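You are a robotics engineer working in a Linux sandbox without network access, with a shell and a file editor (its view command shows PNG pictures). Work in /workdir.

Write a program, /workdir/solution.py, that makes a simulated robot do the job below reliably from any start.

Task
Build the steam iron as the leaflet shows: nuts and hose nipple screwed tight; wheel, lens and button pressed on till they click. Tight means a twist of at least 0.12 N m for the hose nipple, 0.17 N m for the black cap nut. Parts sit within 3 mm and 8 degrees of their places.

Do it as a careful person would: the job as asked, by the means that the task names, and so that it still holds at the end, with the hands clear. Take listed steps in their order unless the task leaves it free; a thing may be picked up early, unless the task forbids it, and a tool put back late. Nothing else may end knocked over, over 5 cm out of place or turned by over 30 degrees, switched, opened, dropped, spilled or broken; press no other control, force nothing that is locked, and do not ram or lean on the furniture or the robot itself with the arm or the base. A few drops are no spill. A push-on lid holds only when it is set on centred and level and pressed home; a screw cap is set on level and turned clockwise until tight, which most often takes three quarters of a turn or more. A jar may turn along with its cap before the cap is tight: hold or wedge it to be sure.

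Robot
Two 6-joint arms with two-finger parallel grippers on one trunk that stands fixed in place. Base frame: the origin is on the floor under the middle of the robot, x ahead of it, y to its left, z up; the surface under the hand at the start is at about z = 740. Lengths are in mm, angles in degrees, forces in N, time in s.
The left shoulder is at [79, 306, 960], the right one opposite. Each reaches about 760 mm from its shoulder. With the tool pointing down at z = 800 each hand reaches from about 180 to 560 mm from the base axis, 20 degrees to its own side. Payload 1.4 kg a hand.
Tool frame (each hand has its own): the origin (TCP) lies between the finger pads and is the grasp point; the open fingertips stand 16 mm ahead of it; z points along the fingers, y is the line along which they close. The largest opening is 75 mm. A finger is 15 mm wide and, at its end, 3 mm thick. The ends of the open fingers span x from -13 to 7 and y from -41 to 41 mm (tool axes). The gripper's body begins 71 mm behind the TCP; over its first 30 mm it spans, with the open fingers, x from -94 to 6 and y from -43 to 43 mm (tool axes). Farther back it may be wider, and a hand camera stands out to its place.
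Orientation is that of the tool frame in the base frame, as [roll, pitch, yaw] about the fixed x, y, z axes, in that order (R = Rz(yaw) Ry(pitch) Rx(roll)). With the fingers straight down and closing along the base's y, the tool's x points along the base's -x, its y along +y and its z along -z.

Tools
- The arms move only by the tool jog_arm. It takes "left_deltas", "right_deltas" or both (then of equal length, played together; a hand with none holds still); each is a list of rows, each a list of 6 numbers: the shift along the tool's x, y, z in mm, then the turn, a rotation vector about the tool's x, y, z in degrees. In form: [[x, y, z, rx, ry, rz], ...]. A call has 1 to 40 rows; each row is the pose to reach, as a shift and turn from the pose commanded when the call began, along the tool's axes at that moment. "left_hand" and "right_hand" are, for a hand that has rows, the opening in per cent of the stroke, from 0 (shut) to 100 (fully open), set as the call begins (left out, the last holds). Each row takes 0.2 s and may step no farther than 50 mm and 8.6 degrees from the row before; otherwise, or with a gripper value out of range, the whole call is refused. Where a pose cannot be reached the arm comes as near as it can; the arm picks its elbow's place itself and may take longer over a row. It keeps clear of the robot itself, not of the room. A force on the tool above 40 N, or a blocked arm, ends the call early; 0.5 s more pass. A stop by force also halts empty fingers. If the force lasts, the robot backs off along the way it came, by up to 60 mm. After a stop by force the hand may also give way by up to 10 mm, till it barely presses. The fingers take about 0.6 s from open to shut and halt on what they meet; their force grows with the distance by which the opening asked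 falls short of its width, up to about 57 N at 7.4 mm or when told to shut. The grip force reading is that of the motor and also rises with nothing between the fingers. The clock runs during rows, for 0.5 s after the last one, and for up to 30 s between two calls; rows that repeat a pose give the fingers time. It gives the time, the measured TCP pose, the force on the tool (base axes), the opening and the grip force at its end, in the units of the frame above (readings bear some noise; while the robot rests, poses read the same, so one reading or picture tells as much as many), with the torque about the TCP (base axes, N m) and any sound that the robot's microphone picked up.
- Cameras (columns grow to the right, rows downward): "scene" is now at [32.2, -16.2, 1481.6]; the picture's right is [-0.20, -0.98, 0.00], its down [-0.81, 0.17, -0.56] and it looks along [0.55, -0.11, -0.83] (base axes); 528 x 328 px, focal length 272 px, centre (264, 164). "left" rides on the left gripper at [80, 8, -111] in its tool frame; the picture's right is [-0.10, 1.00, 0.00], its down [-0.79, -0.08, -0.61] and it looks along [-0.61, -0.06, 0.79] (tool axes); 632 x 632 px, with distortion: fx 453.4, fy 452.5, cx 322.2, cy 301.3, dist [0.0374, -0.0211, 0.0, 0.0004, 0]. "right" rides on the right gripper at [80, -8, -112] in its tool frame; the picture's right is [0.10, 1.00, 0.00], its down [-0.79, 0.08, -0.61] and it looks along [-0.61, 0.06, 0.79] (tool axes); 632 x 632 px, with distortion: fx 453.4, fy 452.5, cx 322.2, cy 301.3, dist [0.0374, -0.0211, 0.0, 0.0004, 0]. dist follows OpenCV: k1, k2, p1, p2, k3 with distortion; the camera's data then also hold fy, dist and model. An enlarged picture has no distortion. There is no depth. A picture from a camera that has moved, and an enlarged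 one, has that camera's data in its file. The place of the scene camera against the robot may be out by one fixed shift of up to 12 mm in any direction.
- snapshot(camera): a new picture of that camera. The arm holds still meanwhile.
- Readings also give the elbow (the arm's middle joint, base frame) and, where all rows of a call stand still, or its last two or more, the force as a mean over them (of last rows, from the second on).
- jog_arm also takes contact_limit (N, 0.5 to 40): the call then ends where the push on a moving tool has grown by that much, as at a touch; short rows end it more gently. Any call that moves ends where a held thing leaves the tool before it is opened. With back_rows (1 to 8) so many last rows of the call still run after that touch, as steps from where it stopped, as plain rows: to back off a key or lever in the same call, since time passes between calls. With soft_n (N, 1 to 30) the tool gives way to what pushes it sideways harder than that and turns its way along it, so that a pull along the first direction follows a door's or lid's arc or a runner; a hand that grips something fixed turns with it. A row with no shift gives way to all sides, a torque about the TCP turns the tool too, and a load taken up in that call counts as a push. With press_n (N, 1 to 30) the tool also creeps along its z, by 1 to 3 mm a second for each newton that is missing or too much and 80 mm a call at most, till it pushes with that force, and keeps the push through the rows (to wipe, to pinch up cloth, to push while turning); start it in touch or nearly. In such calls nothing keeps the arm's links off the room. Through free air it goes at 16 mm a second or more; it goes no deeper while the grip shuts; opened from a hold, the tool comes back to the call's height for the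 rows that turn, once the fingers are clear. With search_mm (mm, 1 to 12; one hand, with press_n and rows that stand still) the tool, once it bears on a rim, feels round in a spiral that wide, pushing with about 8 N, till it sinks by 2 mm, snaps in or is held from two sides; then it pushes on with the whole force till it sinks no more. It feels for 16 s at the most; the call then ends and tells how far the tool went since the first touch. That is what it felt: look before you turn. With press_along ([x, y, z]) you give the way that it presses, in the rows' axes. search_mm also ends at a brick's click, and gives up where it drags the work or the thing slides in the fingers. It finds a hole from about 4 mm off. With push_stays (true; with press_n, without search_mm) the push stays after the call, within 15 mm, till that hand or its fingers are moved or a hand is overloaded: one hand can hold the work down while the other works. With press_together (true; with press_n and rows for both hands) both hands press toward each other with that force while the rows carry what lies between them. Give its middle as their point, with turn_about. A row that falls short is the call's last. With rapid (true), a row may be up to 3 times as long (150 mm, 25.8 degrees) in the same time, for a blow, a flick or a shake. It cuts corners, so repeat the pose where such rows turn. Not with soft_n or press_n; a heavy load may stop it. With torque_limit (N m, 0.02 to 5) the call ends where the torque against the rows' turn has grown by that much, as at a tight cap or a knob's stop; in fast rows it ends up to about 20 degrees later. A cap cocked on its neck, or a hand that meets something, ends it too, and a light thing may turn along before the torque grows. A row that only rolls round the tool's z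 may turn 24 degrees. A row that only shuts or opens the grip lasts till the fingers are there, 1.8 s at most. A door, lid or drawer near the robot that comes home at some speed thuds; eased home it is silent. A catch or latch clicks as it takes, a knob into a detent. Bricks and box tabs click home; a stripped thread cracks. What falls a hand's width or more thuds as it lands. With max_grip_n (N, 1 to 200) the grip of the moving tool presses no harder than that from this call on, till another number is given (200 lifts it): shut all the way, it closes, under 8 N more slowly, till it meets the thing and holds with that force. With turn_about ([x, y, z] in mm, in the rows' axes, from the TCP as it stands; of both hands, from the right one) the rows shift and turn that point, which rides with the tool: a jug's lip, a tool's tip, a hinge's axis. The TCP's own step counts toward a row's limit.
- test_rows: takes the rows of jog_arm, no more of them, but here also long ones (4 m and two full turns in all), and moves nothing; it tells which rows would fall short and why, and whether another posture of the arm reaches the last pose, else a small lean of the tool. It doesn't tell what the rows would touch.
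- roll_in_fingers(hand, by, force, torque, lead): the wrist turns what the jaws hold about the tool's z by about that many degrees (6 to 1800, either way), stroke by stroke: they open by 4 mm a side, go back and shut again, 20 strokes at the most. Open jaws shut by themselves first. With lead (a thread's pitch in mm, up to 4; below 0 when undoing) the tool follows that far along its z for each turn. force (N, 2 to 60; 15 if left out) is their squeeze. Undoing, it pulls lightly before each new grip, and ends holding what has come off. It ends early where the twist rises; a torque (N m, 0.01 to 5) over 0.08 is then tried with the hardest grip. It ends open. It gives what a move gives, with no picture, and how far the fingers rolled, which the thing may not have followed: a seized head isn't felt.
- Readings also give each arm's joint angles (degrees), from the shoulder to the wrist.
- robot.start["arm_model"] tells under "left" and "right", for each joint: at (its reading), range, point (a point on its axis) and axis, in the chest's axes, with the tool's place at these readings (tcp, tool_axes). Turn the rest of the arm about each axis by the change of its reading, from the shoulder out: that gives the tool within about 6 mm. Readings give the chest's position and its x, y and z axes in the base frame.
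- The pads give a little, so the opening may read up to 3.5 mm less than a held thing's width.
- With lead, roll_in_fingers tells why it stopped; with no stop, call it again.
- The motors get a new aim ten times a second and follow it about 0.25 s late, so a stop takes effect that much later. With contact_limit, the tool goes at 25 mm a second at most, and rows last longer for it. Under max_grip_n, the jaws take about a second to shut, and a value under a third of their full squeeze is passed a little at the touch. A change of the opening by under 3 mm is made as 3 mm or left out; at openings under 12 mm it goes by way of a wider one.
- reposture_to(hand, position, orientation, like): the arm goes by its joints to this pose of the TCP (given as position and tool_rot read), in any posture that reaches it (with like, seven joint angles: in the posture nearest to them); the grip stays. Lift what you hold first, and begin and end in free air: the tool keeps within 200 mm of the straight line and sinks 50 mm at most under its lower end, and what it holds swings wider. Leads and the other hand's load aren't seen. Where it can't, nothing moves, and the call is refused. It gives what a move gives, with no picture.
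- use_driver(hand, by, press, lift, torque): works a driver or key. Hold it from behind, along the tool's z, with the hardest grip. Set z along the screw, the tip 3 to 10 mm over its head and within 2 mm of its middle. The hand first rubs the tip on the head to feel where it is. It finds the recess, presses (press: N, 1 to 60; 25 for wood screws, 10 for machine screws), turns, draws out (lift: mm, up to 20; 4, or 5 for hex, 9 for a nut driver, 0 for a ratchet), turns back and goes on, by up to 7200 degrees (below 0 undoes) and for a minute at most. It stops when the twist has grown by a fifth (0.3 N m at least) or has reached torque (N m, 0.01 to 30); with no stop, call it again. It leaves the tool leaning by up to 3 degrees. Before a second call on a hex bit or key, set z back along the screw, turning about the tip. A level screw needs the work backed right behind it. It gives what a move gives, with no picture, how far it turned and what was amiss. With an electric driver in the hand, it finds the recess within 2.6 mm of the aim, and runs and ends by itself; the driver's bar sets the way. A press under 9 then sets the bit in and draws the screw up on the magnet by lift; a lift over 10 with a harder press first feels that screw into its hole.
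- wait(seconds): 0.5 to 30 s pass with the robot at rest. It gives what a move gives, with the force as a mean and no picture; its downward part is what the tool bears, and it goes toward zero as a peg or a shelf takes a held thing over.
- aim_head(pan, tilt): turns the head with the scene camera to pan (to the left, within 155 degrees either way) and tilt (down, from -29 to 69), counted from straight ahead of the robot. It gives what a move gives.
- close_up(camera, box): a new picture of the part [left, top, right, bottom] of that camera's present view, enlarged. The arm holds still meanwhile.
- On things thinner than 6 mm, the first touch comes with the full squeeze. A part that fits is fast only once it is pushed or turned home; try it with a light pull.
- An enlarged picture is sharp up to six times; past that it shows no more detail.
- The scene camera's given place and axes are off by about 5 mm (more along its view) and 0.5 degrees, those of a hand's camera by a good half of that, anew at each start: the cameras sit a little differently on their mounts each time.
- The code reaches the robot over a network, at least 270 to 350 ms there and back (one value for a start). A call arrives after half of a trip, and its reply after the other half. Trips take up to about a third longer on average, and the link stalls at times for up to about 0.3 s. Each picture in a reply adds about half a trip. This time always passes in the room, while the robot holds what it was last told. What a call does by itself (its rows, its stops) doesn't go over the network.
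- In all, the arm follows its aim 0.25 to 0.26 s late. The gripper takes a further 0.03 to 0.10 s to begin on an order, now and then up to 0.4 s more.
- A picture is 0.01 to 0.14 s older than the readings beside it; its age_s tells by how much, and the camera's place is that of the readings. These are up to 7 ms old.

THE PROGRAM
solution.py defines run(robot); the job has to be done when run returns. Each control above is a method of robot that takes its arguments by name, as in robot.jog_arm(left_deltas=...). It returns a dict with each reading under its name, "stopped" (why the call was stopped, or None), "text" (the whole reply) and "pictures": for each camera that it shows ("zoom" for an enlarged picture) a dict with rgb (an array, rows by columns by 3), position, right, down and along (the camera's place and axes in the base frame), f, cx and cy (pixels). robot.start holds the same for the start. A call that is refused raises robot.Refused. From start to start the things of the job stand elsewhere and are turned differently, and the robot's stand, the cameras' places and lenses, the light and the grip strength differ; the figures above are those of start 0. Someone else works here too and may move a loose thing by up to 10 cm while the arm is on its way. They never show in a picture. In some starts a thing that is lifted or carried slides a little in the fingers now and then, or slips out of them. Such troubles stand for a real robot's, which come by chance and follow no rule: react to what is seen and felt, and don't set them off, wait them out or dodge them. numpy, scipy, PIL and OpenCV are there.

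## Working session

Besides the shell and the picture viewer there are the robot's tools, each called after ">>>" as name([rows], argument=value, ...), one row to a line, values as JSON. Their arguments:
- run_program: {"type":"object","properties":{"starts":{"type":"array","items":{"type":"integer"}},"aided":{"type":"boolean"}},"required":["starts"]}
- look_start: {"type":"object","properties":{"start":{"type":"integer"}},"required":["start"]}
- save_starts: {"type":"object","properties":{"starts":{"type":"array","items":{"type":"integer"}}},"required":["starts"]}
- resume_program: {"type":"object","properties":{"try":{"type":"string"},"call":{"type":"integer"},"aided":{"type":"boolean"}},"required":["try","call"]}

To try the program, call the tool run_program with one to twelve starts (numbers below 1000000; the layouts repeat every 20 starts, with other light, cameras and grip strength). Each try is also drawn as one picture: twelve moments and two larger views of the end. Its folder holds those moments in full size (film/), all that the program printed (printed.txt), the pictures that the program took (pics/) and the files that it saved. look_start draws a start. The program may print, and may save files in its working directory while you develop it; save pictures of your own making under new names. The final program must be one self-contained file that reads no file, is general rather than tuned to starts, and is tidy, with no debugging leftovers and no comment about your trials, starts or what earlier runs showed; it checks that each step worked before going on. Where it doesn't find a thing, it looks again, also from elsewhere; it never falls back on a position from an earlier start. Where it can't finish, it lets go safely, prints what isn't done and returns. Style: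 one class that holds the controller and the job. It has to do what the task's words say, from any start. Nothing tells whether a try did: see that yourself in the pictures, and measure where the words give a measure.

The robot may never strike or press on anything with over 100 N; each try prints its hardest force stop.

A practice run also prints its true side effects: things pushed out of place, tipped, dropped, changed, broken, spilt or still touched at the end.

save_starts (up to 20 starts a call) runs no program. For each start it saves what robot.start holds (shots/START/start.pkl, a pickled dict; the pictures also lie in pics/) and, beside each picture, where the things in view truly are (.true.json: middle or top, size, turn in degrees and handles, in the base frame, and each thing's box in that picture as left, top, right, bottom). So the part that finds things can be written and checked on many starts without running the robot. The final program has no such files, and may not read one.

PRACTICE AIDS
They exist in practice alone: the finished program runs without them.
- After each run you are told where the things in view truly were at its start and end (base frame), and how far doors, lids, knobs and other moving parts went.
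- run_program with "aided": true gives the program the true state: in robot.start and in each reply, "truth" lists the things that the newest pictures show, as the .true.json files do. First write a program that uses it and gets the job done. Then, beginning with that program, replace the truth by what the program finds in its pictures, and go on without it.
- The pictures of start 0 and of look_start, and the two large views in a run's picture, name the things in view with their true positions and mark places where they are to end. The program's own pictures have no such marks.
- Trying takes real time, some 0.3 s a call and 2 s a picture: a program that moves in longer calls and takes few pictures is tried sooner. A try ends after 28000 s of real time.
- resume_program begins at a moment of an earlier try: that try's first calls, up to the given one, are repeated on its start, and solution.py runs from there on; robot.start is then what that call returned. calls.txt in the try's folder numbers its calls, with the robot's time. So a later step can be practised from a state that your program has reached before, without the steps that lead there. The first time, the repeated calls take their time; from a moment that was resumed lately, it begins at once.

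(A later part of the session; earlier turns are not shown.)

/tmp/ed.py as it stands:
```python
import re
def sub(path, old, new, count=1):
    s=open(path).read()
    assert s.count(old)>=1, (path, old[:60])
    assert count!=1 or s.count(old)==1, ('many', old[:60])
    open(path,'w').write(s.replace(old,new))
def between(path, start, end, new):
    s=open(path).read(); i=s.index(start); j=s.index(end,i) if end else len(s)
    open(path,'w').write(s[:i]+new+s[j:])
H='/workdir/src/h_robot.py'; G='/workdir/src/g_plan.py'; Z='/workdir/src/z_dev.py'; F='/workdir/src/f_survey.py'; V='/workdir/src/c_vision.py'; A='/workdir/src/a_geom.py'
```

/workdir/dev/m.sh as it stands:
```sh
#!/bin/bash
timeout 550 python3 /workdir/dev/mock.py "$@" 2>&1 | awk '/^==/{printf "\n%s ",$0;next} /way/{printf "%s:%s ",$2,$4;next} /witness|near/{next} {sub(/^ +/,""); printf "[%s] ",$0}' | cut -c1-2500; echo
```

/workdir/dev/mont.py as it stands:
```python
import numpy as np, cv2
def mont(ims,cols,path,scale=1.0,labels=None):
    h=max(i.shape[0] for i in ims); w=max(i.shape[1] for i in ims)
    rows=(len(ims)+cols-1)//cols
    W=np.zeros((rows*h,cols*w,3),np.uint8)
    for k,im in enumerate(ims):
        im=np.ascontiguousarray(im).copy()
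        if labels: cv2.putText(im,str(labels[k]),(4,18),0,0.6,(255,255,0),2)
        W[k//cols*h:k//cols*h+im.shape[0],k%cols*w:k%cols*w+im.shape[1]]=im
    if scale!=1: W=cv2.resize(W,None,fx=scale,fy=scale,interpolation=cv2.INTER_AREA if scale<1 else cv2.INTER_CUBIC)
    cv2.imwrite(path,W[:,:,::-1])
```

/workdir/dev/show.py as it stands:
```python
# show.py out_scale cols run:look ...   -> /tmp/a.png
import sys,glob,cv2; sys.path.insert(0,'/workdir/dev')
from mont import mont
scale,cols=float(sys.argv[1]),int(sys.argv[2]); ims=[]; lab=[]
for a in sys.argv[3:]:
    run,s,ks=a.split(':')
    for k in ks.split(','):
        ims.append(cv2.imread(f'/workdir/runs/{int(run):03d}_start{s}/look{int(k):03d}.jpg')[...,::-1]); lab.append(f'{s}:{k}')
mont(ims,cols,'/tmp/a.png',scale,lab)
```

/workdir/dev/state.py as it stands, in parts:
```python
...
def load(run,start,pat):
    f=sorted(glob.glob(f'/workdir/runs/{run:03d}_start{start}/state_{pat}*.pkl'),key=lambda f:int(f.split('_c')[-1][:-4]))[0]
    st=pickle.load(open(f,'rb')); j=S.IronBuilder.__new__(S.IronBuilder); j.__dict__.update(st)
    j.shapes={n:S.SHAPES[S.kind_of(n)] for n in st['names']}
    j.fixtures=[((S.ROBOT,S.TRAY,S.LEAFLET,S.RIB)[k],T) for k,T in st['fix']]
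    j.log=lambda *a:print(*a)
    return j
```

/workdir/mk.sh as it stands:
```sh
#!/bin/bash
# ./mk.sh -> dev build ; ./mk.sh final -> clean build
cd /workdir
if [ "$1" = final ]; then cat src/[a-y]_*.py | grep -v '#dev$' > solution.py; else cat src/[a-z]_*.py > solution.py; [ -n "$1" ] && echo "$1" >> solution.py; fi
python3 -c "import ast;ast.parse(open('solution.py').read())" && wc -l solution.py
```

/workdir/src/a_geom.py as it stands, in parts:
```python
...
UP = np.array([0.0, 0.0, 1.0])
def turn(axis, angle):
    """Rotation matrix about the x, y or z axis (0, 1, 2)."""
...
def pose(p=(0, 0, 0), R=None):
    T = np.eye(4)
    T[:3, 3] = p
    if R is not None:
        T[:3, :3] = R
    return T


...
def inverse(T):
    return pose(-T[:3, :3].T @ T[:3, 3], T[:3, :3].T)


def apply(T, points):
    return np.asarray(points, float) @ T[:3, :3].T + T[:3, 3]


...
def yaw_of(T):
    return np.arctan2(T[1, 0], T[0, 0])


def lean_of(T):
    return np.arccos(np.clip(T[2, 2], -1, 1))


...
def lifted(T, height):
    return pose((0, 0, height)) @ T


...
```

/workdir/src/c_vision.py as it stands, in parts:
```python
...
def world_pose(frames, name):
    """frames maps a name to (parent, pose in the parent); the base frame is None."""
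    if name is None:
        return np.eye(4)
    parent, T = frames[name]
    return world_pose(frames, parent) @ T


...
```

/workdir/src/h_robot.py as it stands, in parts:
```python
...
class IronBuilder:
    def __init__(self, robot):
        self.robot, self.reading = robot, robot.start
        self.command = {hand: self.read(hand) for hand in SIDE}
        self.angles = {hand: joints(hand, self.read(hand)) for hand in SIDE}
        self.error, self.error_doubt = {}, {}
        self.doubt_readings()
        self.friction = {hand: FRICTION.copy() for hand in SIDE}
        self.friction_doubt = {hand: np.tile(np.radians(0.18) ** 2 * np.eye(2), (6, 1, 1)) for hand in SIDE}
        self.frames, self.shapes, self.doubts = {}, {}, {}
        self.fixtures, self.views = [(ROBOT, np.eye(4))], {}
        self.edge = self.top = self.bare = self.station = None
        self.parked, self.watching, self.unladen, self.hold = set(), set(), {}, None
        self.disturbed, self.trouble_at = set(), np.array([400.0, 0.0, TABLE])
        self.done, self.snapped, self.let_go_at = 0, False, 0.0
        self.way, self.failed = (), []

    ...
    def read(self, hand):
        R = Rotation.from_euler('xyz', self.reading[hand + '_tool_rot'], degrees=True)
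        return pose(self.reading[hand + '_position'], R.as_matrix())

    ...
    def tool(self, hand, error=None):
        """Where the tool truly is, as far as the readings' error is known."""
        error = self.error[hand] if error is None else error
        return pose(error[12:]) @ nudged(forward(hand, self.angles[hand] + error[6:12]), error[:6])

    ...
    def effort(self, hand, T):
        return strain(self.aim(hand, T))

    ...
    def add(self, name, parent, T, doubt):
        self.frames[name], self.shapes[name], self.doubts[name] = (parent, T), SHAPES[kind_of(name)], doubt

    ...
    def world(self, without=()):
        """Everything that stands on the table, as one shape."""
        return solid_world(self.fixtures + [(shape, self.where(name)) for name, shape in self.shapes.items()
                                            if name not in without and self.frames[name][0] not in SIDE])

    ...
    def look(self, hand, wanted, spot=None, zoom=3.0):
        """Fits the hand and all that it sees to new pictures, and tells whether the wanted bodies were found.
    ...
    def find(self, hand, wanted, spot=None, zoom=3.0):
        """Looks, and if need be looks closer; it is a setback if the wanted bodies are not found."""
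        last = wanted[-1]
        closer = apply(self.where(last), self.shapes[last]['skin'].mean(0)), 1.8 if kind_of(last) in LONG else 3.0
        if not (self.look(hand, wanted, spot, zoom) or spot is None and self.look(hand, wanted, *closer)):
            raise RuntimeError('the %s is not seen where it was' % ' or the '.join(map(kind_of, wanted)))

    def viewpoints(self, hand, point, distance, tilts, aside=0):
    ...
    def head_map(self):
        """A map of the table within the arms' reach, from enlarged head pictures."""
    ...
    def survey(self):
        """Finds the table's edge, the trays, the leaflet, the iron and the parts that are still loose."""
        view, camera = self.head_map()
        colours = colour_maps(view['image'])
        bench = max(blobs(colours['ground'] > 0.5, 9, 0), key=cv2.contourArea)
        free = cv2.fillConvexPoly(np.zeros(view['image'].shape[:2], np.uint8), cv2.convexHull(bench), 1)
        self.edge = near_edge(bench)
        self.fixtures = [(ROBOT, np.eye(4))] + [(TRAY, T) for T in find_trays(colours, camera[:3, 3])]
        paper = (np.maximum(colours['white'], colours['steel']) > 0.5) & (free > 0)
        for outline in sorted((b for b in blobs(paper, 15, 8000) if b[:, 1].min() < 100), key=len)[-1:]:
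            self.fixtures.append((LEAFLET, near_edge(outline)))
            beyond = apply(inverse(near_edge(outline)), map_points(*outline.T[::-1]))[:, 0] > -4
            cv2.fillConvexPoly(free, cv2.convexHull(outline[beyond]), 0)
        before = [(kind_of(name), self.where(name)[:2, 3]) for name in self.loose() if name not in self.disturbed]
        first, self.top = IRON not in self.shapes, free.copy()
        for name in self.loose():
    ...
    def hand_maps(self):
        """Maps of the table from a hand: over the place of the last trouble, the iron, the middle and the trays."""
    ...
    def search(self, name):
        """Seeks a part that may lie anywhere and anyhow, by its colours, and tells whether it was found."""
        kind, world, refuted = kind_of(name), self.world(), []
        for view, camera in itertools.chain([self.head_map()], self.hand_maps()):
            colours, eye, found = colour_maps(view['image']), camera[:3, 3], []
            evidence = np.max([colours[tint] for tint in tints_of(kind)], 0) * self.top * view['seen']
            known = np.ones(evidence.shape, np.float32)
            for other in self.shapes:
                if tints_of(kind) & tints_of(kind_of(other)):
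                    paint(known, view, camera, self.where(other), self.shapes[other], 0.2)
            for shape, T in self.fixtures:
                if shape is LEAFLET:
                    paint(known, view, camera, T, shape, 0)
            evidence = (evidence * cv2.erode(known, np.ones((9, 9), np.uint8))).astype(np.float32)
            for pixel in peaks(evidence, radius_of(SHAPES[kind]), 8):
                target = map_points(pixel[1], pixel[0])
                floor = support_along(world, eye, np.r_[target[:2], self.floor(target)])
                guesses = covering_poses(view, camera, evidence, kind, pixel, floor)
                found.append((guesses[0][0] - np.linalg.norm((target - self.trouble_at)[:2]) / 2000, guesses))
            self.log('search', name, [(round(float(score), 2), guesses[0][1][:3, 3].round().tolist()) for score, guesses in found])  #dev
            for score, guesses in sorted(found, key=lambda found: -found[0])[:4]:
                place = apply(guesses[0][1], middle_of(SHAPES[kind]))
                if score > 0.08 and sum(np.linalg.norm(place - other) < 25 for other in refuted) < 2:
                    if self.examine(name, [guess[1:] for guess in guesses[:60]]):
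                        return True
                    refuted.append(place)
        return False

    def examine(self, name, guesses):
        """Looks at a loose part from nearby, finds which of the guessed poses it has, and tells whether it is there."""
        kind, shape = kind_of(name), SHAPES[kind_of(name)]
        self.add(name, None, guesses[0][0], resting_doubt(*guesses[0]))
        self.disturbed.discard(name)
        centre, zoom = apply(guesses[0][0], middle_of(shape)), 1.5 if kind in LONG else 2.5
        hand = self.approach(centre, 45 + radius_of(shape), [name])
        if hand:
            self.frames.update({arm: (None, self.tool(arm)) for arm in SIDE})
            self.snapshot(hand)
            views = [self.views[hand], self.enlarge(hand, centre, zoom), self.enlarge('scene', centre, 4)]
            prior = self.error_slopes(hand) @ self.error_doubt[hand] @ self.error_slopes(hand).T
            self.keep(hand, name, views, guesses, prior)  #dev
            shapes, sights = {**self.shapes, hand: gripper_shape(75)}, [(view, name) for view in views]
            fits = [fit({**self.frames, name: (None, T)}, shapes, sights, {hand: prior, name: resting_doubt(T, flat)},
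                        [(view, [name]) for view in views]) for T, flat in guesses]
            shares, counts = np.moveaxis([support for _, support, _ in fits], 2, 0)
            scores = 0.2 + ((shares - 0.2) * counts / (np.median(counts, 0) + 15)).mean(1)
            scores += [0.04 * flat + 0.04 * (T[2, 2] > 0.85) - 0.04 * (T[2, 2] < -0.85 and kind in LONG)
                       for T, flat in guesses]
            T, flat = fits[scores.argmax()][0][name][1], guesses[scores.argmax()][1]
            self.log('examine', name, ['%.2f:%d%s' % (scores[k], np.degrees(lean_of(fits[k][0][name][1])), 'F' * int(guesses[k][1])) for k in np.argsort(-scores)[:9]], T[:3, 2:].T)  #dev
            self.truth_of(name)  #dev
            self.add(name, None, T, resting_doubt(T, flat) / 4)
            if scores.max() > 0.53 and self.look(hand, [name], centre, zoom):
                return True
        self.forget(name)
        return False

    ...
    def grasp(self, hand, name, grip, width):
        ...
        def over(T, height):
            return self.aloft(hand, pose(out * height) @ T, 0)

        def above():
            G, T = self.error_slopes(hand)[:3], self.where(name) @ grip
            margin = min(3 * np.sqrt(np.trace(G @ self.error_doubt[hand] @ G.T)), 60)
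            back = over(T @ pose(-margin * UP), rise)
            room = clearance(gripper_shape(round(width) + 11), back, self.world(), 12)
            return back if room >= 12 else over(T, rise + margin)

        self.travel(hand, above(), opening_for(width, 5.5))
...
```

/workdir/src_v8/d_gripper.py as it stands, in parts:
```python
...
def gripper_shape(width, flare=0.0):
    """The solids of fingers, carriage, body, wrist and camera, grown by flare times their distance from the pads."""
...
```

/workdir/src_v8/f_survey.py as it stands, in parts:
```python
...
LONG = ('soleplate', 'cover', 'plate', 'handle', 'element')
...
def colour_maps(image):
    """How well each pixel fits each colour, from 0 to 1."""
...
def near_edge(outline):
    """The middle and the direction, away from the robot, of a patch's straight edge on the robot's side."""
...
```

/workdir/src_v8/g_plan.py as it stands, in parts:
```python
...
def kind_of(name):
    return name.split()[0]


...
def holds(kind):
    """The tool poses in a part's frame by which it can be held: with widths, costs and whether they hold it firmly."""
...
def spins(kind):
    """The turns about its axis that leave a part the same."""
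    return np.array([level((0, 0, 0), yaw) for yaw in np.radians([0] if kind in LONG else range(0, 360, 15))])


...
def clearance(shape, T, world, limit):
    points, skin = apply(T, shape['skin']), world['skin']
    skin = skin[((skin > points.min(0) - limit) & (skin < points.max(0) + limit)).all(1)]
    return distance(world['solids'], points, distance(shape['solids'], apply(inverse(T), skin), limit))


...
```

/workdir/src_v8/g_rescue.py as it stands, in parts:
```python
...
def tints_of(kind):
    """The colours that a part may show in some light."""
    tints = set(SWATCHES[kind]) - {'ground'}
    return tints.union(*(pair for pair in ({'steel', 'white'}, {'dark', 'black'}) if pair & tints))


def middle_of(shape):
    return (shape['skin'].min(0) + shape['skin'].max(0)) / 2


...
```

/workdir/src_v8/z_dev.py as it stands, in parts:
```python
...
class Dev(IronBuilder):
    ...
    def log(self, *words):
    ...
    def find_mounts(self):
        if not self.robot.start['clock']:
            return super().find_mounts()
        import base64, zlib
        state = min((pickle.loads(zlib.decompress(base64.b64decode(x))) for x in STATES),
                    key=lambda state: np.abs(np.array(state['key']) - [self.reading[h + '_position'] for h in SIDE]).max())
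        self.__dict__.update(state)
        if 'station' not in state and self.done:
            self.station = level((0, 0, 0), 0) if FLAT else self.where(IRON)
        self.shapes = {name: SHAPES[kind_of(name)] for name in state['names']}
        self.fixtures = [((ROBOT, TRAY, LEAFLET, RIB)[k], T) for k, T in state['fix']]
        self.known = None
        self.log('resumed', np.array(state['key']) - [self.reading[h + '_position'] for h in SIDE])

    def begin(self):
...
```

```bash
cd /workdir; grep -E "wheel|push|SETBACK|heard" runs/030_start126/log.txt | grep -v look | cut -c1-220 | head -50; for s in 126 128 132 138 139 140 141 142 143 145; do echo $s; grep -E "SETBACK| push " runs/030_start$s/log.txt | cut -c1-120 | head -14; done
```

```text
  14.7 c16 survey wheel [(0.81, [530.0, 131.0]), (0.06, [648.0, 181.0]), (0.05, [499.0, 301.0])]
  72.6 c28 SETBACK 0 the fingers did not get down to the soleplate ('take', 'soleplate', 'right', np.int64(702)) 
  82.4 c41 survey wheel [(0.82, [530.0, 131.0]), (0.07, [501.0, 294.0]), (0.06, [648.0, 181.0])]
 742.5 c327 push 18 [-10.0, 7.5, 16.9] 803.90 False
 777.2 c351 push 18 [-11.7, 11.0, 16.8] 798.30 False
 785.5 c357 push 18 [-11.6, 10.8, 16.2] 797.80 False
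1171.2 c556 way wheel 7 4.94 left 6 22
1210.7 c572 hover wheel 0.68 [[0.6, 1.1, 11.4]] [0. 0.]
1217.2 c577 entered wheel -1.82 [[3.2, 4.5, 9.0]] False
1227.5 c584 hover wheel 0.94 [[0.2, -1.4, 11.5]] [-1.5 -1.5]
1234.6 c589 hover wheel 0.31 [[-0.4, -0.6, 12.1]] [-1.5 -1.5]
1241.1 c594 entered wheel 4.33 [[-0.1, -1.9, 2.9]] False
1246.9 c595 push 25 [-7.4, 3.2, 15.9] 827.00 False
1249.8 c596 push 25 [-14.8, 10.2, 25.6] 825.30 False
1251.0 c597 seated wheel 1.31 False
1256.2 c603 check wheel 7 1.01 [-0.21 -1.1 ] False
1280.2 c610 SETBACK 7 33 is not a number from 1 to 30 ('put', 'wheel', 'left', np.int64(6)) Traceback (most recent call last):
    self.push(hand, {'snap': 33, 'push': 27}.get(STEPS[self.done][3], 12))
  File "solution.py", line 1394, in push
1310.8 c628 SETBACK 7 33 is not a number from 1 to 30 () Traceback (most recent call last):
    self.push(hand, {'snap': 33, 'push': 27}.get(STEPS[self.done][3], 12))
  File "solution.py", line 1394, in push
1344.0 c647 SETBACK 7 33 is not a number from 1 to 30 () Traceback (most recent call last):
    self.push(hand, {'snap': 33, 'push': 27}.get(STEPS[self.done][3], 12))
  File "solution.py", line 1394, in push
1378.1 c666 SETBACK 7 33 is not a number from 1 to 30 () Traceback (most recent call last):
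    self.push(hand, {'snap': 33, 'push': 27}.get(STEPS[self.done][3], 12))
  File "solution.py", line 1394, in push
1409.7 c684 SETBACK 7 33 is not a number from 1 to 30 () Traceback (most recent call last):
    self.push(hand, {'snap': 33, 'push': 27}.get(STEPS[self.done][3], 12))
  File "solution.py", line 1394, in push
1445.0 c704 SETBACK 7 33 is not a number from 1 to 30 () Traceback (most recent call last):
    self.push(hand, {'snap': 33, 'push': 27}.get(STEPS[self.done][3], 12))
  File "solution.py", line 1394, in push
1475.6 c722 SETBACK 7 33 is not a number from 1 to 30 () Traceback (most recent call last):
    self.push(hand, {'snap': 33, 'push': 27}.get(STEPS[self.done][3], 12))
  File "solution.py", line 1394, in push
1509.3 c741 SETBACK 7 33 is not a number from 1 to 30 () Traceback (most recent call last):
    self.push(hand, {'snap': 33, 'push': 27}.get(STEPS[self.done][3], 12))
  File "solution.py", line 1394, in push
126
  72.6 c28 SETBACK 0 the fingers did not get down to the soleplate ('take', 'soleplate', 'right', np.int64(702)) 
 742.5 c327 push 18 [-10.0, 7.5, 16.9] 803.90 False
 777.2 c351 push 18 [-11.7, 11.0, 16.8] 798.30 False
 785.5 c357 push 18 [-11.6, 10.8, 16.2] 797.80 False
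1246.9 c595 push 25 [-7.4, 3.2, 15.9] 827.00 False
1249.8 c596 push 25 [-14.8, 10.2, 25.6] 825.30 False
1280.2 c610 SETBACK 7 33 is not a number from 1 to 30 ('put', 'wheel', 'left', np.int64(6)) Traceback (most recent call 
1310.8 c628 SETBACK 7 33 is not a number from 1 to 30 () Traceback (most recent call last):
1344.0 c647 SETBACK 7 33 is not a number from 1 to 30 () Traceback (most recent call last):
1378.1 c666 SETBACK 7 33 is not a number from 1 to 30 () Traceback (most recent call last):
1409.7 c684 SETBACK 7 33 is not a number from 1 to 30 () Traceback (most recent call last):
1445.0 c704 SETBACK 7 33 is not a number from 1 to 30 () Traceback (most recent call last):
1475.6 c722 SETBACK 7 33 is not a number from 1 to 30 () Traceback (most recent call last):
1509.3 c741 SETBACK 7 33 is not a number from 1 to 30 () Traceback (most recent call last):
128
 273.5 c131 push 18 [-0.7, -0.7, 17.9] 790.50 False
 281.5 c137 push 18 [-5.9, 3.1, 18.1] 790.70 False
 598.7 c297 push 25 [0.6, -0.6, 23.5] 822.00 True
 654.6 c327 push 25 [-0.4, 1.4, 19.3] 816.90 True
 714.1 c358 push 4 [0.1, -0.2, 8.4] 821.30 False
1399.3 c694 push 4 [8.6, -5.7, 6.8] 893.50 False
1779.0 c846 push 4 [5.8, -5.5, 6.7] 895.60 False
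2111.4 c982 push 25 [3.4, 0.1, 21.4] 885.40 False
2114.3 c983 push 25 [1.8, 1.7, 25.1] 883.10 True
132
 207.7 c85 SETBACK 1 the left arm was stopped: stopped in row 21 (left hand): the held thing left the tool; the commande
 378.9 c172 push 18 [-5.8, 2.6, 19.2] 792.30 False
 449.6 c217 push 18 [-10.1, 4.9, 16.3] 789.10 False
 829.4 c426 push 25 [-0.7, 1.6, 23.8] 822.90 True
 907.3 c472 push 25 [-2.5, 4.4, 24.4] 816.90 True
 984.4 c513 push 4 [5.7, 4.4, 6.9] 821.20 False
1567.0 c804 push 4 [3.0, -2.3, 6.6] 893.50 False
1900.4 c944 push 4 [5.2, -8.7, 7.1] 894.20 False
2237.2 c1083 push 25 [1.5, 2.8, 23.8] 882.50 True
138
 174.1 c69 SETBACK 0 the fingers did not get down to the element ('take', 'element', 'right', np.int64(1)) 
 372.6 c182 push 18 [-0.9, 0.5, 15.7] 790.20 False
 698.6 c349 push 25 [-0.7, -1.5, 22.1] 822.80 True
 751.8 c379 push 25 [2.2, 0.5, 20.1] 817.40 True
 826.0 c419 push 4 [0.0, -0.5, 7.7] 822.00 False
1537.5 c774 push 4 [5.3, -4.0, 5.9] 895.80 False
1911.4 c923 push 4 [7.4, -7.3, 7.9] 895.20 False
2245.9 c1061 push 25 [3.6, 0.0, 19.8] 884.50 True
139
 276.6 c146 push 18 [-2.1, 1.1, 16.2] 788.00 False
 603.0 c318 push 25 [-0.7, 1.7, 23.6] 822.90 True
 655.8 c348 push 25 [2.7, -0.5, 21.1] 818.50 True
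 714.5 c381 push 4 [1.8, 1.1, 8.2] 820.20 False
1326.8 c688 push 4 [7.9, -4.7, 7.2] 896.30 False
1661.7 c831 push 4 [3.7, -3.0, 5.6] 897.00 False
1995.1 c972 push 25 [2.4, 1.0, 21.4] 883.40 True
140
 313.2 c157 push 18 [-11.7, 8.3, 16.6] 794.60 False
 405.0 c208 SETBACK 4 the spacer is not seen where it was ('take', 'spacer', 'left', np.int64(1)) 
 899.6 c472 push 8 [5.1, -4.3, 11.9] 826.40 False
 936.0 c494 push 25 [-0.5, 3.0, 23.3] 818.50 True
 950.2 c501 push 10 [0.1, 1.6, 12.3] 820.20 True
1017.4 c538 push 25 [-0.3, 1.7, 19.9] 818.10 True
1070.0 c565 push 4 [-0.4, -1.0, 6.6] 823.60 False
1539.1 c797 push 4 [7.6, -8.2, 8.4] 893.80 False
1904.0 c949 push 4 [-0.5, -0.9, 8.4] 890.20 False
2276.3 c1102 push 25 [3.6, -0.7, 21.2] 883.50 True
141
 255.2 c126 push 18 [-3.5, 1.8, 16.8] 790.50 False
 390.4 c207 SETBACK 5 the spacer is not seen where it was ('take', 'spacer', 'left', np.int64(1)) 
 644.8 c342 push 25 [-3.3, 2.0, 25.0] 819.80 True
 690.7 c367 push 25 [0.2, 0.7, 21.6] 817.80 True
 746.1 c397 push 4 [0.0, 0.2, 7.5] 821.20 False
1371.6 c712 push 4 [8.0, -5.3, 7.7] 897.80 False
1701.5 c850 push 4 [3.3, -4.4, 7.8] 896.40 False
2030.8 c992 push 25 [2.4, 1.6, 21.7] 884.50 True
142
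 270.3 c143 push 18 [-1.9, 1.3, 17.0] 790.30 False
 606.0 c315 push 25 [-0.2, 0.7, 24.3] 821.10 True
 659.1 c344 push 25 [-1.4, 0.9, 21.1] 817.20 True
 714.8 c374 push 4 [2.8, 2.1, 7.5] 822.00 False
1356.1 c697 push 4 [4.5, -4.2, 7.2] 894.30 False
1708.2 c843 push 4 [5.8, -3.3, 6.4] 895.70 False
2074.6 c994 push 25 [3.1, 0.8, 19.6] 886.30 True
143
 256.1 c127 push 18 [-2.8, 0.7, 17.3] 793.10 False
 590.9 c302 push 25 [-2.6, 1.7, 24.7] 820.00 True
 602.0 c308 push 10 [0.8, -3.2, 12.6] 820.90 True
 652.7 c337 push 25 [-1.2, 3.0, 20.8] 815.90 False
 655.6 c338 push 25 [-2.3, 3.9, 27.0] 814.60 True
 711.6 c368 push 4 [-0.6, -2.8, 8.1] 821.30 False
1316.8 c667 push 4 [5.0, -3.8, 5.8] 894.70 False
1667.8 c811 push 4 [2.8, -5.5, 7.2] 894.60 False
1999.1 c950 push 25 [1.7, 0.5, 21.8] 880.80 True
145
 313.9 c164 push 18 [-2.0, 0.8, 17.7] 792.40 False
 640.6 c331 push 10 [-0.1, -0.6, 13.0] 825.60 True
 689.5 c357 push 25 [-1.2, 0.9, 21.3] 817.30 False
 692.4 c358 push 25 [-2.8, 2.9, 25.8] 815.30 True
 751.7 c390 push 4 [0.1, 0.6, 9.0] 821.40 False
1426.4 c726 push 4 [4.8, -2.7, 6.3] 895.50 False
1758.4 c865 push 4 [4.2, -4.2, 6.7] 895.80 False
2094.2 c1009 push 25 [1.3, 2.1, 22.1] 885.30 True
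```

```bash
cd /workdir; cp -r src src_v9; python3 - <<'E'
exec(open('/tmp/ed.py').read())
R='/workdir/src/g_rescue.py'
sub(H,"""        if not (self.look(hand, wanted, spot, zoom) or spot is None and self.look(hand, wanted, *closer)):
""","""        if not (self.look(hand, wanted, spot, zoom) or spot is None and self.look(hand, wanted, *closer)):
            self.trouble_at = closer[0]
""")
sub(H,"self.edge = self.top = self.bare = self.station = None","self.edge = self.bench = self.top = self.bare = self.station = None")
sub(H,"""        self.edge = near_edge(bench)
""","""        self.edge, self.bench = near_edge(bench), free.copy()
""")
sub(H,"""        for view, camera in itertools.chain([self.head_map()], self.hand_maps()):
            colours, eye, found = colour_maps(view['image']), camera[:3, 3], []
            evidence = np.max([colours[tint] for tint in tints_of(kind)], 0) * self.top * view['seen']
""","""        for count, (view, camera) in enumerate(itertools.chain([self.head_map()], self.hand_maps())):
            colours, eye, found = colour_maps(view['image']), camera[:3, 3], []
            evidence = np.max([colours[tint] for tint in sought_by(kind)], 0) * view['seen']
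            evidence *= self.bench if count else self.top
""")
sub(H,"if tints_of(kind) & tints_of(kind_of(other)):","if sought_by(kind) & tints_of(kind_of(other)):")
sub(H,"""                if score > 0.08 and sum(""","""                if guesses[0][0] > 0.15 and sum(""")
sub(H,"""            for score, guesses in sorted(found, key=lambda found: -found[0])[:4]:""","""            for _, guesses in sorted(found, key=lambda found: -found[0])[:4]:""")
sub(H,"""            scores += [0.04 * flat + 0.04 * (T[2, 2] > 0.85) - 0.04 * (T[2, 2] < -0.85 and kind in LONG)
                       for T, flat in guesses]
""","""            for k, ((T, flat), (frames, _, _)) in enumerate(zip(guesses, fits)):
                strayed = (frames[name][1] - T - frames[hand][1] + self.tool(hand))[:3, 3]
                scores[k] += 0.04 * flat + 0.04 * (T[2, 2] > 0.85) - 0.04 * (T[2, 2] < -0.85 and kind in LONG)
                scores[k] -= max(np.linalg.norm(strayed) - 25, 0) / 100 * (kind not in LONG)
""")
sub(H,"if scores.max() > 0.53 and self.look(","if scores.max() > (0.41 if flat else 0.53) and self.look(")
sub(H,"""            back = over(T @ pose(-margin * UP), rise)
            room = clearance(gripper_shape(round(width) + 11), back, self.world(), 12)
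            return back if room >= 12 else over(T, rise + margin)
""","""            back = over(T @ pose(-margin * UP), rise + 10)
            room = clearance(gripper_shape(round(width) + 11), back, self.world(), 12)
            return back if room >= 12 else over(T, rise + 10 + margin)
""")
sub(R,'''def middle_of(shape):''','''def sought_by(kind):
    """The colours by which a part is sought; for a small part with a hue, that alone."""
    hues = tints_of(kind) - {'steel', 'white', 'dark', 'black'}
    return hues if hues and kind not in LONG else tints_of(kind)


def middle_of(shape):''')
sub(Z,"""        self.known = None
        self.log('resumed'""","""        self.known = None
        self.bench = self.top if self.bench is None else self.bench
        self.log('resumed'""")
E
cat res.sh; ls runs/030_start126/state_07* runs/030_start131/state_02* runs/030_start144/state_03*
```

```text
#!/bin/bash
# ./res.sh "python text" run:start:step ...   -> dev build with those states embedded
cd /workdir; ./mk.sh "$1"; shift
python3 - "$@" <<'P'
import sys,glob,base64,zlib
out=[]
for a in sys.argv[1:]:
    r,s,k=a.split(':')
    f=sorted(glob.glob(f'runs/{int(r):03d}_start{s}/state_{int(k):02d}_c*.pkl'),key=lambda f:int(f.split('_c')[-1][:-4]))[-1]; print(f)
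    out.append(base64.b64encode(zlib.compress(open(f,'rb').read())).decode())
open('solution.py','a').write('\nSTATES = %r\n'%out)
P
runs/030_start126/state_07_c556.pkl
runs/030_start126/state_07_c623.pkl
runs/030_start126/state_07_c641.pkl
runs/030_start126/state_07_c660.pkl
runs/030_start126/state_07_c679.pkl
runs/030_start126/state_07_c697.pkl
runs/030_start126/state_07_c717.pkl
runs/030_start126/state_07_c735.pkl
runs/030_start131/state_02_c191.pkl
runs/030_start131/state_02_c207.pkl
runs/030_start131/state_02_c264.pkl
runs/030_start131/state_02_c321.pkl
runs/030_start131/state_02_c454.pkl
runs/030_start131/state_02_c484.pkl
runs/030_start131/state_02_c533.pkl
runs/030_start131/state_02_c652.pkl
runs/030_start144/state_03_c175.pkl
runs/030_start144/state_03_c194.pkl
runs/030_start144/state_03_c233.pkl
runs/030_start144/state_03_c272.pkl
runs/030_start144/state_03_c312.pkl
runs/030_start144/state_03_c352.pkl
runs/030_start144/state_03_c392.pkl
runs/030_start144/state_03_c432.pkl
```

```bash
cd /workdir; sed -i "s/    r,s,k=a.split(':')/    r,s,k,*c=a.split(':')/; s/state_{int(k):02d}_c\*.pkl'/state_{int(k):02d}_c{c[0] if c else \"*\"}.pkl'/" res.sh; ./mk.sh; timeout 500 dev/m.sh 2 6 2>&1 | tail -12; ./res.sh "STOP_AT=4" 30:131:2:207 30:144:3:175
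```

```text
2651 solution.py

== 2 [shift 5.5 left 6 30] element:5.7 plate:3.4 fuse:1.7 thermostat:4.9 spacer:0.9 spacer:0.8 cover:4.4 wheel:0.6 lens:0.8 nipple:0.1 post:0.5 post:0.0 handle:0.9 washer:4.5 washer:1.6 nut:0.1 nut:0.1 button:0.8 [The iron is built.] [cpu 22.245357990264893] 
== 6 [shift 6.1 right 750 30] [stop inf ] [stop 15.4 left 6 [540.0, 450.0]] [rake [802.3, 211.1, 740.0] [-52.8, 39.6, 0.0] 6 [(2, 56, 19), (4, 50, 16), (6, 43, 13), (8, 33, 10), (10, 14, 7)] 14] [stop 12.4 left 17 [540.0, -150.0]] element:7.7 plate:5.1 fuse:5.5 thermostat:1.7 spacer:1.8 spacer:4.7 cover:inf [stop 21.2 right 148 [510.0, -630.0]] cover:5.9 wheel:1.9 lens:1.2 nipple:2.5 post:0.5 post:0.0 handle:2.3 washer:1.7 washer:1.2 nut:0.6 nut:3.2 button:1.4 [The iron is built.] [cpu 28.424612998962402] 

2652 solution.py
runs/030_start131/state_02_c207.pkl
runs/030_start144/state_03_c175.pkl
```

>>> resume_program(try="030_start131", call=207)

```text
start 131: the program ran to its end; ended at 676 s after 129 calls; force stops 0; side effects: none; picture: runs/031_start131/film.png
truly, at the start (base frame, mm): soleplate middle [498.0, 19.0, 811.0], turned 154.0 degrees; heating element middle [610.0, 309.0, 755.0], turned -88.0 degrees; pressure plate middle [518.0, 317.0, 748.0], turned -88.0 degrees; thermal fuse middle [533.0, 200.0, 754.0], turned -88.0 degrees; steel cover middle [582.0, -232.0, 771.0], turned 89.0 degrees; cork handle middle [500.0, -222.0, 758.0], turned -90.0 degrees; handle post middle [421.0, -166.0, 766.0], turned -90.0 degrees; washer middle [407.0, -291.0, 753.0], turned -90.0 degrees; handle post middle [420.0, -226.0, 766.0], turned -90.0 degrees; washer middle [407.0, -343.0, 753.0], turned -90.0 degrees; black cap nut middle [393.0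, 286.0, 753.0], turned 92.0 degrees; black cap nut middle [395.0, 211.0, 753.0], turned 92.0 degrees; thermostat wheel middle [463.0, 193.0, 751.0], turned 92.0 degrees; yellow lamp lens middle [452.0, 258.0, 750.0], turned 92.0 degrees; hose nipple middle [495.0, -343.0, 758.0], turned 90.0 degrees; red steam button middle [450.0, 313.0, 750.0], turned 92.0 degrees
truly, at the end (base frame, mm): soleplate middle [385.0, 6.0, 811.0], turned -92.0 degrees; heating element middle [385.0, -9.0, 765.0], turned -92.0 degrees; pressure plate middle [385.0, -6.0, 767.0], turned -92.0 degrees; thermostat middle [386.0, -7.0, 786.0], turned 109.0 degrees; thermal fuse middle [387.0, 20.0, 775.0], turned 108.0 degrees; steel cover middle [582.0, -232.0, 771.0], turned 89.0 degrees; cork handle middle [500.0, -222.0, 758.0], turned -90.0 degrees; handle post middle [421.0, -166.0, 766.0], turned -90.0 degrees; washer middle [407.0, -291.0, 753.0], turned -90.0 degrees; handle post middle [420.0, -226.0, 766.0], turned -90.0 degrees; hose nipple middle [495.0, -343.0, 758.0], turned 90.0 degrees; iron cover tray middle [525.0, -251.0, 748.0], turned -90.0 degrees; iron element tray middle [507.0, 275.0, 748.0], turned -89.0 degrees; iron leaflet middle [818.0, -26.0, 873.0], turned -89.0 degrees
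FAILED at step 4 ZeroDivisionError('stop')
```

>>> resume_program(try="030_start144", call=175)

```text
start 144: the program ran to its end; ended at 663 s after 240 calls; force stops 0; side effects: none; picture: runs/032_start144/film.png
truly, at the start (base frame, mm): soleplate middle [460.0, 108.0, 811.0], turned -32.0 degrees; heating element middle [533.0, 461.0, 755.0], turned -92.0 degrees; pressure plate middle [441.0, 474.0, 748.0], turned -92.0 degrees; thermal fuse middle [450.0, 356.0, 754.0], turned -92.0 degrees; steel cover middle [480.0, -229.0, 771.0], turned 82.0 degrees; cork handle middle [396.0, -213.0, 758.0], turned -96.0 degrees; handle post middle [323.0, -150.0, 766.0], turned -96.0 degrees; washer middle [297.0, -273.0, 753.0], turned -96.0 degrees; handle post middle [316.0, -209.0, 766.0], turned -96.0 degrees; black cap nut middle [314.0, 450.0, 753.0], turned 88.0 degrees; black cap nut middle [312.0, 375.0, 753.0], turned 88.0 degrees; thermostat wheel middle [380.0, 353.0, 751.0], turned 88.0 degrees; yellow lamp lens middle [371.0, 418.0, 750.0], turned 88.0 degrees; hose nipple middle [379.0, -333.0, 758.0], turned 84.0 degrees; red steam button middle [373.0, 473.0, 750.0], turned 88.0 degrees; iron cover tray middle [418.0, -245.0, 748.0], turned -96.0 degrees
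truly, at the end (base frame, mm): soleplate middle [368.0, 32.0, 811.0], turned -134.0 degrees; heating element middle [359.0, 23.0, 765.0], turned -134.0 degrees; pressure plate middle [359.0, 24.0, 767.0], turned -134.0 degrees; thermostat middle [742.0, 350.0, 763.0], turned 103.0 degrees; steel cover middle [480.0, -229.0, 771.0], turned 82.0 degrees; cork handle middle [396.0, -213.0, 758.0], turned -96.0 degrees; handle post middle [323.0, -150.0, 766.0], turned -96.0 degrees; handle post middle [316.0, -209.0, 766.0], turned -96.0 degrees; black cap nut middle [314.0, 450.0, 753.0], turned 88.0 degrees; black cap nut middle [312.0, 375.0, 753.0], turned 88.0 degrees; thermostat wheel middle [380.0, 353.0, 751.0], turned 88.0 degrees; hose nipple middle [379.0, -333.0, 758.0], turned 84.0 degrees; iron element tray middle [432.0, 432.0, 748.0], turned -92.0 degrees
Setback: the thermostat is not seen where it was
Setback: the thermostat cannot be picked up where it lies
Setback: the thermostat cannot be picked up where it lies
Setback: the thermostat cannot be picked up where it lies
Setback: the thermostat cannot be picked up where it lies
Setback: the thermostat cannot be picked up where it lies
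Setback: the thermostat cannot be picked up where it lies
Setback: the thermostat cannot be picked up where it lies
Not done: thermostat, spacer, spacer, cover, wheel, lens, nipple, post, post, handle, washer, washer, nut, nut, button
```

```bash
cd /workdir; grep -E "SETBACK|search|examine|upright|stop |way " runs/032_start144/log.txt | cut -c1-240 | head -16; ls runs/032_start144/state* runs/032_start144/look*.jpg | head -30; cat src/d_gripper.py; sed -n 72,94p src/a_geom.py; cat dev/state.py
```

```text
 328.0 c175 way thermostat 3 4.86 left 6 21
 343.3 c181 SETBACK 3 the thermostat is not seen where it was ('take', 'thermostat', 'left', np.int64(6)) 
 364.6 c204 search thermostat 3 [(-0.28, [773.0, -141.0, 746.0]), (-0.26, [712.0, -116.0, 746.0]), (-0.28, [798.0, -141.0, 746.0]), (-0.22, [243.0, 369.0, 746.0]), (-0.41, [671.0, -409.0, 746.0]), (-0.47, [220.0, -418.0, 746.0]), (-0.28, [7
 375.5 c207 search thermostat 3 [(0.41, [745.0, 360.0, 751.0]), (0.32, [737.0, 359.0, 752.0]), (0.28, [729.0, 361.0, 756.0]), (0.33, [735.0, 360.0, 752.0]), (0.31, [740.0, 358.0, 752.0]), (0.19, [684.0, 372.0, 783.0]), (0.09, [737.0, 361.0,
 381.0 c211 examine thermostat 3 ['0.60:0F', '0.58:0', '0.57:0', '0.57:0', '0.56:0', '0.54:0', '0.41:46', '0.40:89F', '0.39:46'] [[ -0.     0.     1.  ]
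 381.0 c214 way thermostat 3 inf left 0 0
 381.0 c214 stop inf 
 381.0 c214 upright thermostat 3 0 inf
 381.0 c214 SETBACK 3 the thermostat cannot be picked up where it lies () 
 408.8 c237 search thermostat 3 [(-0.28, [766.0, -140.0, 746.0]), (-0.26, [713.0, -110.0, 746.0]), (-0.29, [805.0, -147.0, 761.0]), (-0.22, [245.0, 355.0, 746.0]), (-0.24, [229.0, 268.0, 746.0]), (-0.26, [738.0, -128.0, 780.0]), (-0.23, [22
 419.7 c240 search thermostat 3 [(0.41, [745.0, 360.0, 751.0]), (0.31, [735.0, 359.0, 752.0]), (0.3, [735.0, 358.0, 752.0]), (0.34, [735.0, 360.0, 752.0]), (0.19, [728.0, 361.0, 761.0]), (0.22, [709.0, 369.0, 774.0]), (-0.04, [729.0, 417.0,
 425.2 c244 examine thermostat 3 ['0.62:0F', '0.59:0', '0.58:0', '0.58:0', '0.57:0', '0.57:0', '0.52:0', '0.39:90F', '0.38:90F'] [[ -0.    -0.     1.  ]
 425.2 c247 way thermostat 3 inf left 0 0
 425.2 c247 stop inf 
 425.2 c247 upright thermostat 3 0 inf
 425.2 c247 SETBACK 3 the thermostat cannot be picked up where it lies () 
runs/032_start144/look029.jpg
runs/032_start144/look030.jpg
runs/032_start144/look031.jpg
runs/032_start144/look032.jpg
runs/032_start144/look033.jpg
runs/032_start144/look034.jpg
runs/032_start144/look035.jpg
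runs/032_start144/look036.jpg
runs/032_start144/look037.jpg
runs/032_start144/look038.jpg
runs/032_start144/look039.jpg
runs/032_start144/state_03_c194.pkl
runs/032_start144/state_03_c227.pkl
runs/032_start144/state_03_c260.pkl
runs/032_start144/state_03_c293.pkl
runs/032_start144/state_03_c326.pkl
runs/032_start144/state_03_c359.pkl
runs/032_start144/state_03_c392.pkl


# ----------------------------------------------------------------------------- the gripper (tool frame)

def finger_outline(width):
    """The contours of both fingers as their own camera sees them."""
    fingers = []
    for s in (1, -1):
        outer = [(6.5, s * (width / 2 + y), z)
                 for y, z in ((22.2, -48), (14.7, -30), (7.2, -12), (5.1, 0), (2.5, 14.5))]
        inner = [(x, s * width / 2, z)
                 for x, z in ((6.5, 14.5), (-4.5, 15.5), (-14, 6), (-22, -5), (-30, -18), (-39, -32))]
        fingers.append(wire(outer + inner))
    return join(*fingers)


def cuboid(xs, ys, zs):
    return np.array([(x, y, z) for x in xs for y in ys for z in zs], float)


@functools.lru_cache(None)
def gripper_shape(width, flare=0.0):
    """The solids of fingers, carriage, body, wrist and camera, grown by flare times their distance from the pads."""
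    sections = ((15.5, -5, 2.5), (0, -18, 5.2), (-12, -26, 7.3), (-50, -56, 23), (-66, -94, 23))
    hulls = [np.vstack([cuboid((x, 6.5), (s * width / 2, s * (width / 2 + y)), (z,)) for z, x, y in pair])
             for s in (1, -1) for pair in zip(sections, sections[1:])]
    hulls += [cuboid((-94, 6.5), (-width / 2 - 10, width / 2 + 10), (-63, -75)),
              cuboid((-94, 6.5), (-44, 44), (-71, -101)),
              np.vstack([circle(35, z, 10, -HAND[0]) for z in (-101, -270)]),
              cuboid((-15, 85), (-15, 15), (-114, -140)), cuboid((67, 108), (-23, 23), (-100, -142))]
    hulls = [corners + np.sign(corners - corners.mean(0)) * flare * np.clip(-corners[:, 2:], 0, 110)
             for corners in hulls]
    return dict(make_shape(hulls=hulls), skin=np.vstack(hulls), margin=1.0)


def fingertips(width):
    return np.vstack(gripper_shape(round(width))['hulls'][0:8:4])
    return (angle + np.pi) % (2 * np.pi) - np.pi


def unit(v):
    return v / np.maximum(np.linalg.norm(v, axis=-1, keepdims=True), 1e-12)


def tool_pose(p, yaw, tilt=0.0):
    """Fingers down with the camera looking along yaw; tilt swings the fingertips that way."""
    return pose(p, turn(2, yaw) @ turn(1, np.pi - tilt))


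def arm_base(hand):
    return np.array([60.0, 300.0 * SIDE[hand], 960.1])


def bearing(hand, p):
    d = np.asarray(p)[:2] - arm_base(hand)[:2]
    return np.arctan2(d[1], d[0])


def forward(hand, q):
    links = np.array([UPPER_ARM, FOREARM, WRIST])
import sys,pickle,glob; sys.path.insert(0,'/workdir')
import solution as S, numpy as np
def load(run,start,pat):
    f=sorted(glob.glob(f'/workdir/runs/{run:03d}_start{start}/state_{pat}*.pkl'),key=lambda f:int(f.split('_c')[-1][:-4]))[0]
    st=pickle.load(open(f,'rb')); j=S.IronBuilder.__new__(S.IronBuilder); j.__dict__.update(st)
    j.shapes={n:S.SHAPES[S.kind_of(n)] for n in st['names']}
    j.fixtures=[((S.ROBOT,S.TRAY,S.LEAFLET,S.RIB)[k],T) for k,T in st['fix']]
    j.log=lambda *a:print(*a)
    return j
```

```bash
cd /workdir; grep -E "SETBACK|search|examine|upright|stop |way |check" runs/031_start131/log.txt | cut -c1-240 | head -16
```

```text
 447.1 c223 search fuse 2 [(0.32, [530.0, 198.0, 746.0]), (-0.03, [348.0, 43.0, 761.0]), (-0.07, [343.0, 18.0, 761.0]), (-0.09, [339.0, -57.0, 764.0]), (-0.09, [341.0, -38.0, 768.0]), (-0.04, [387.0, 56.0, 761.0]), (-0.1, [344.0, -6.0, 761.
 460.5 c227 examine fuse 2 ['0.47:89F', '0.46:89F', '0.45:90F', '0.44:90F', '0.39:90F', '0.37:24', '0.35:17', '0.33:0F', '0.32:66'] [[ -0.99   0.16   0.  ]
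 460.5 c230 upright fuse 2 29 6.19 left 35.99 13.49 [479.35 332.42 750.51]
 510.9 c246 examine fuse 2 ['0.73:0F', '0.70:0', '0.70:0', '0.69:0', '0.63:1', '0.61:28', '0.49:30', '0.49:64', '0.38:90F'] [[  0.     0.     1.  ]
 510.9 c249 way fuse 2 1.20 left 1 7
 603.8 c297 check fuse 2 1.18 [-0.59  1.1 ] False
 603.8 c297 way thermostat 3 9.15 left 17 22
 603.8 c297 stop 12.10 left 17 [570. 240.]
 674.0 c336 check thermostat 3 0.55 [-0.41  1.05] False
```

```bash
cd /workdir; python3 dev/show.py 0.8 1 032:144:33; cd dev; python3 - <<'E'
from state import *
np.set_printoptions(precision=1,suppress=True,linewidth=200)
j=load(32,144,'03_c194')
L=pickle.load(open('/workdir/runs/032_start144/look033.pkl','rb'))
T=S.world_pose(L['fitted'],'thermostat 3'); print(T[:3,3])
j.add('thermostat 3',None,T,np.eye(6))
leaf=[T for s,T in j.fixtures if s is S.LEAFLET][0]; print(leaf[:3,3],np.degrees(S.yaw_of(leaf)), S.apply(S.inverse(leaf),T[:3,3]))
grips,widths,costs,_=S.holds('thermostat')
tools=T@S.spins('thermostat')@grips[:,None]
eff=j.effort('left',tools)+j.effort('left',S.lifted(tools,12))
world=j.world()
for h in range(len(grips)):
    row=[]
    for s in range(24):
        if np.isfinite(eff[h,s]):
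            row.append('%d:e%.0f/c%.0f'%(np.degrees(S.yaw_of(tools[h,s]@S.pose(R=S.turn(2,np.pi)))),eff[h,s],S.clearance(S.gripper_shape(round(widths[h]+11),0),tools[h,s],world,20)))
    print(h,round(np.degrees(np.pi-S.lean_of(grips[h]))),row)
E
```

```text
[746.  359.5 740. ]
[619.3 122.  740. ] -1.6100128542423207 [120. 241.  -0.]
0 0 []
1 13 []
2 13 []
3 24 []
4 24 []
5 35 []
6 44 []
7 50 []
8 55 ['0:e3/c-20', '14:e4/c-36']
9 0 []
10 13 []
11 13 []
12 24 []
13 24 []
14 35 []
15 44 []
16 50 []
17 55 ['0:e3/c-19', '14:e4/c-32']
```

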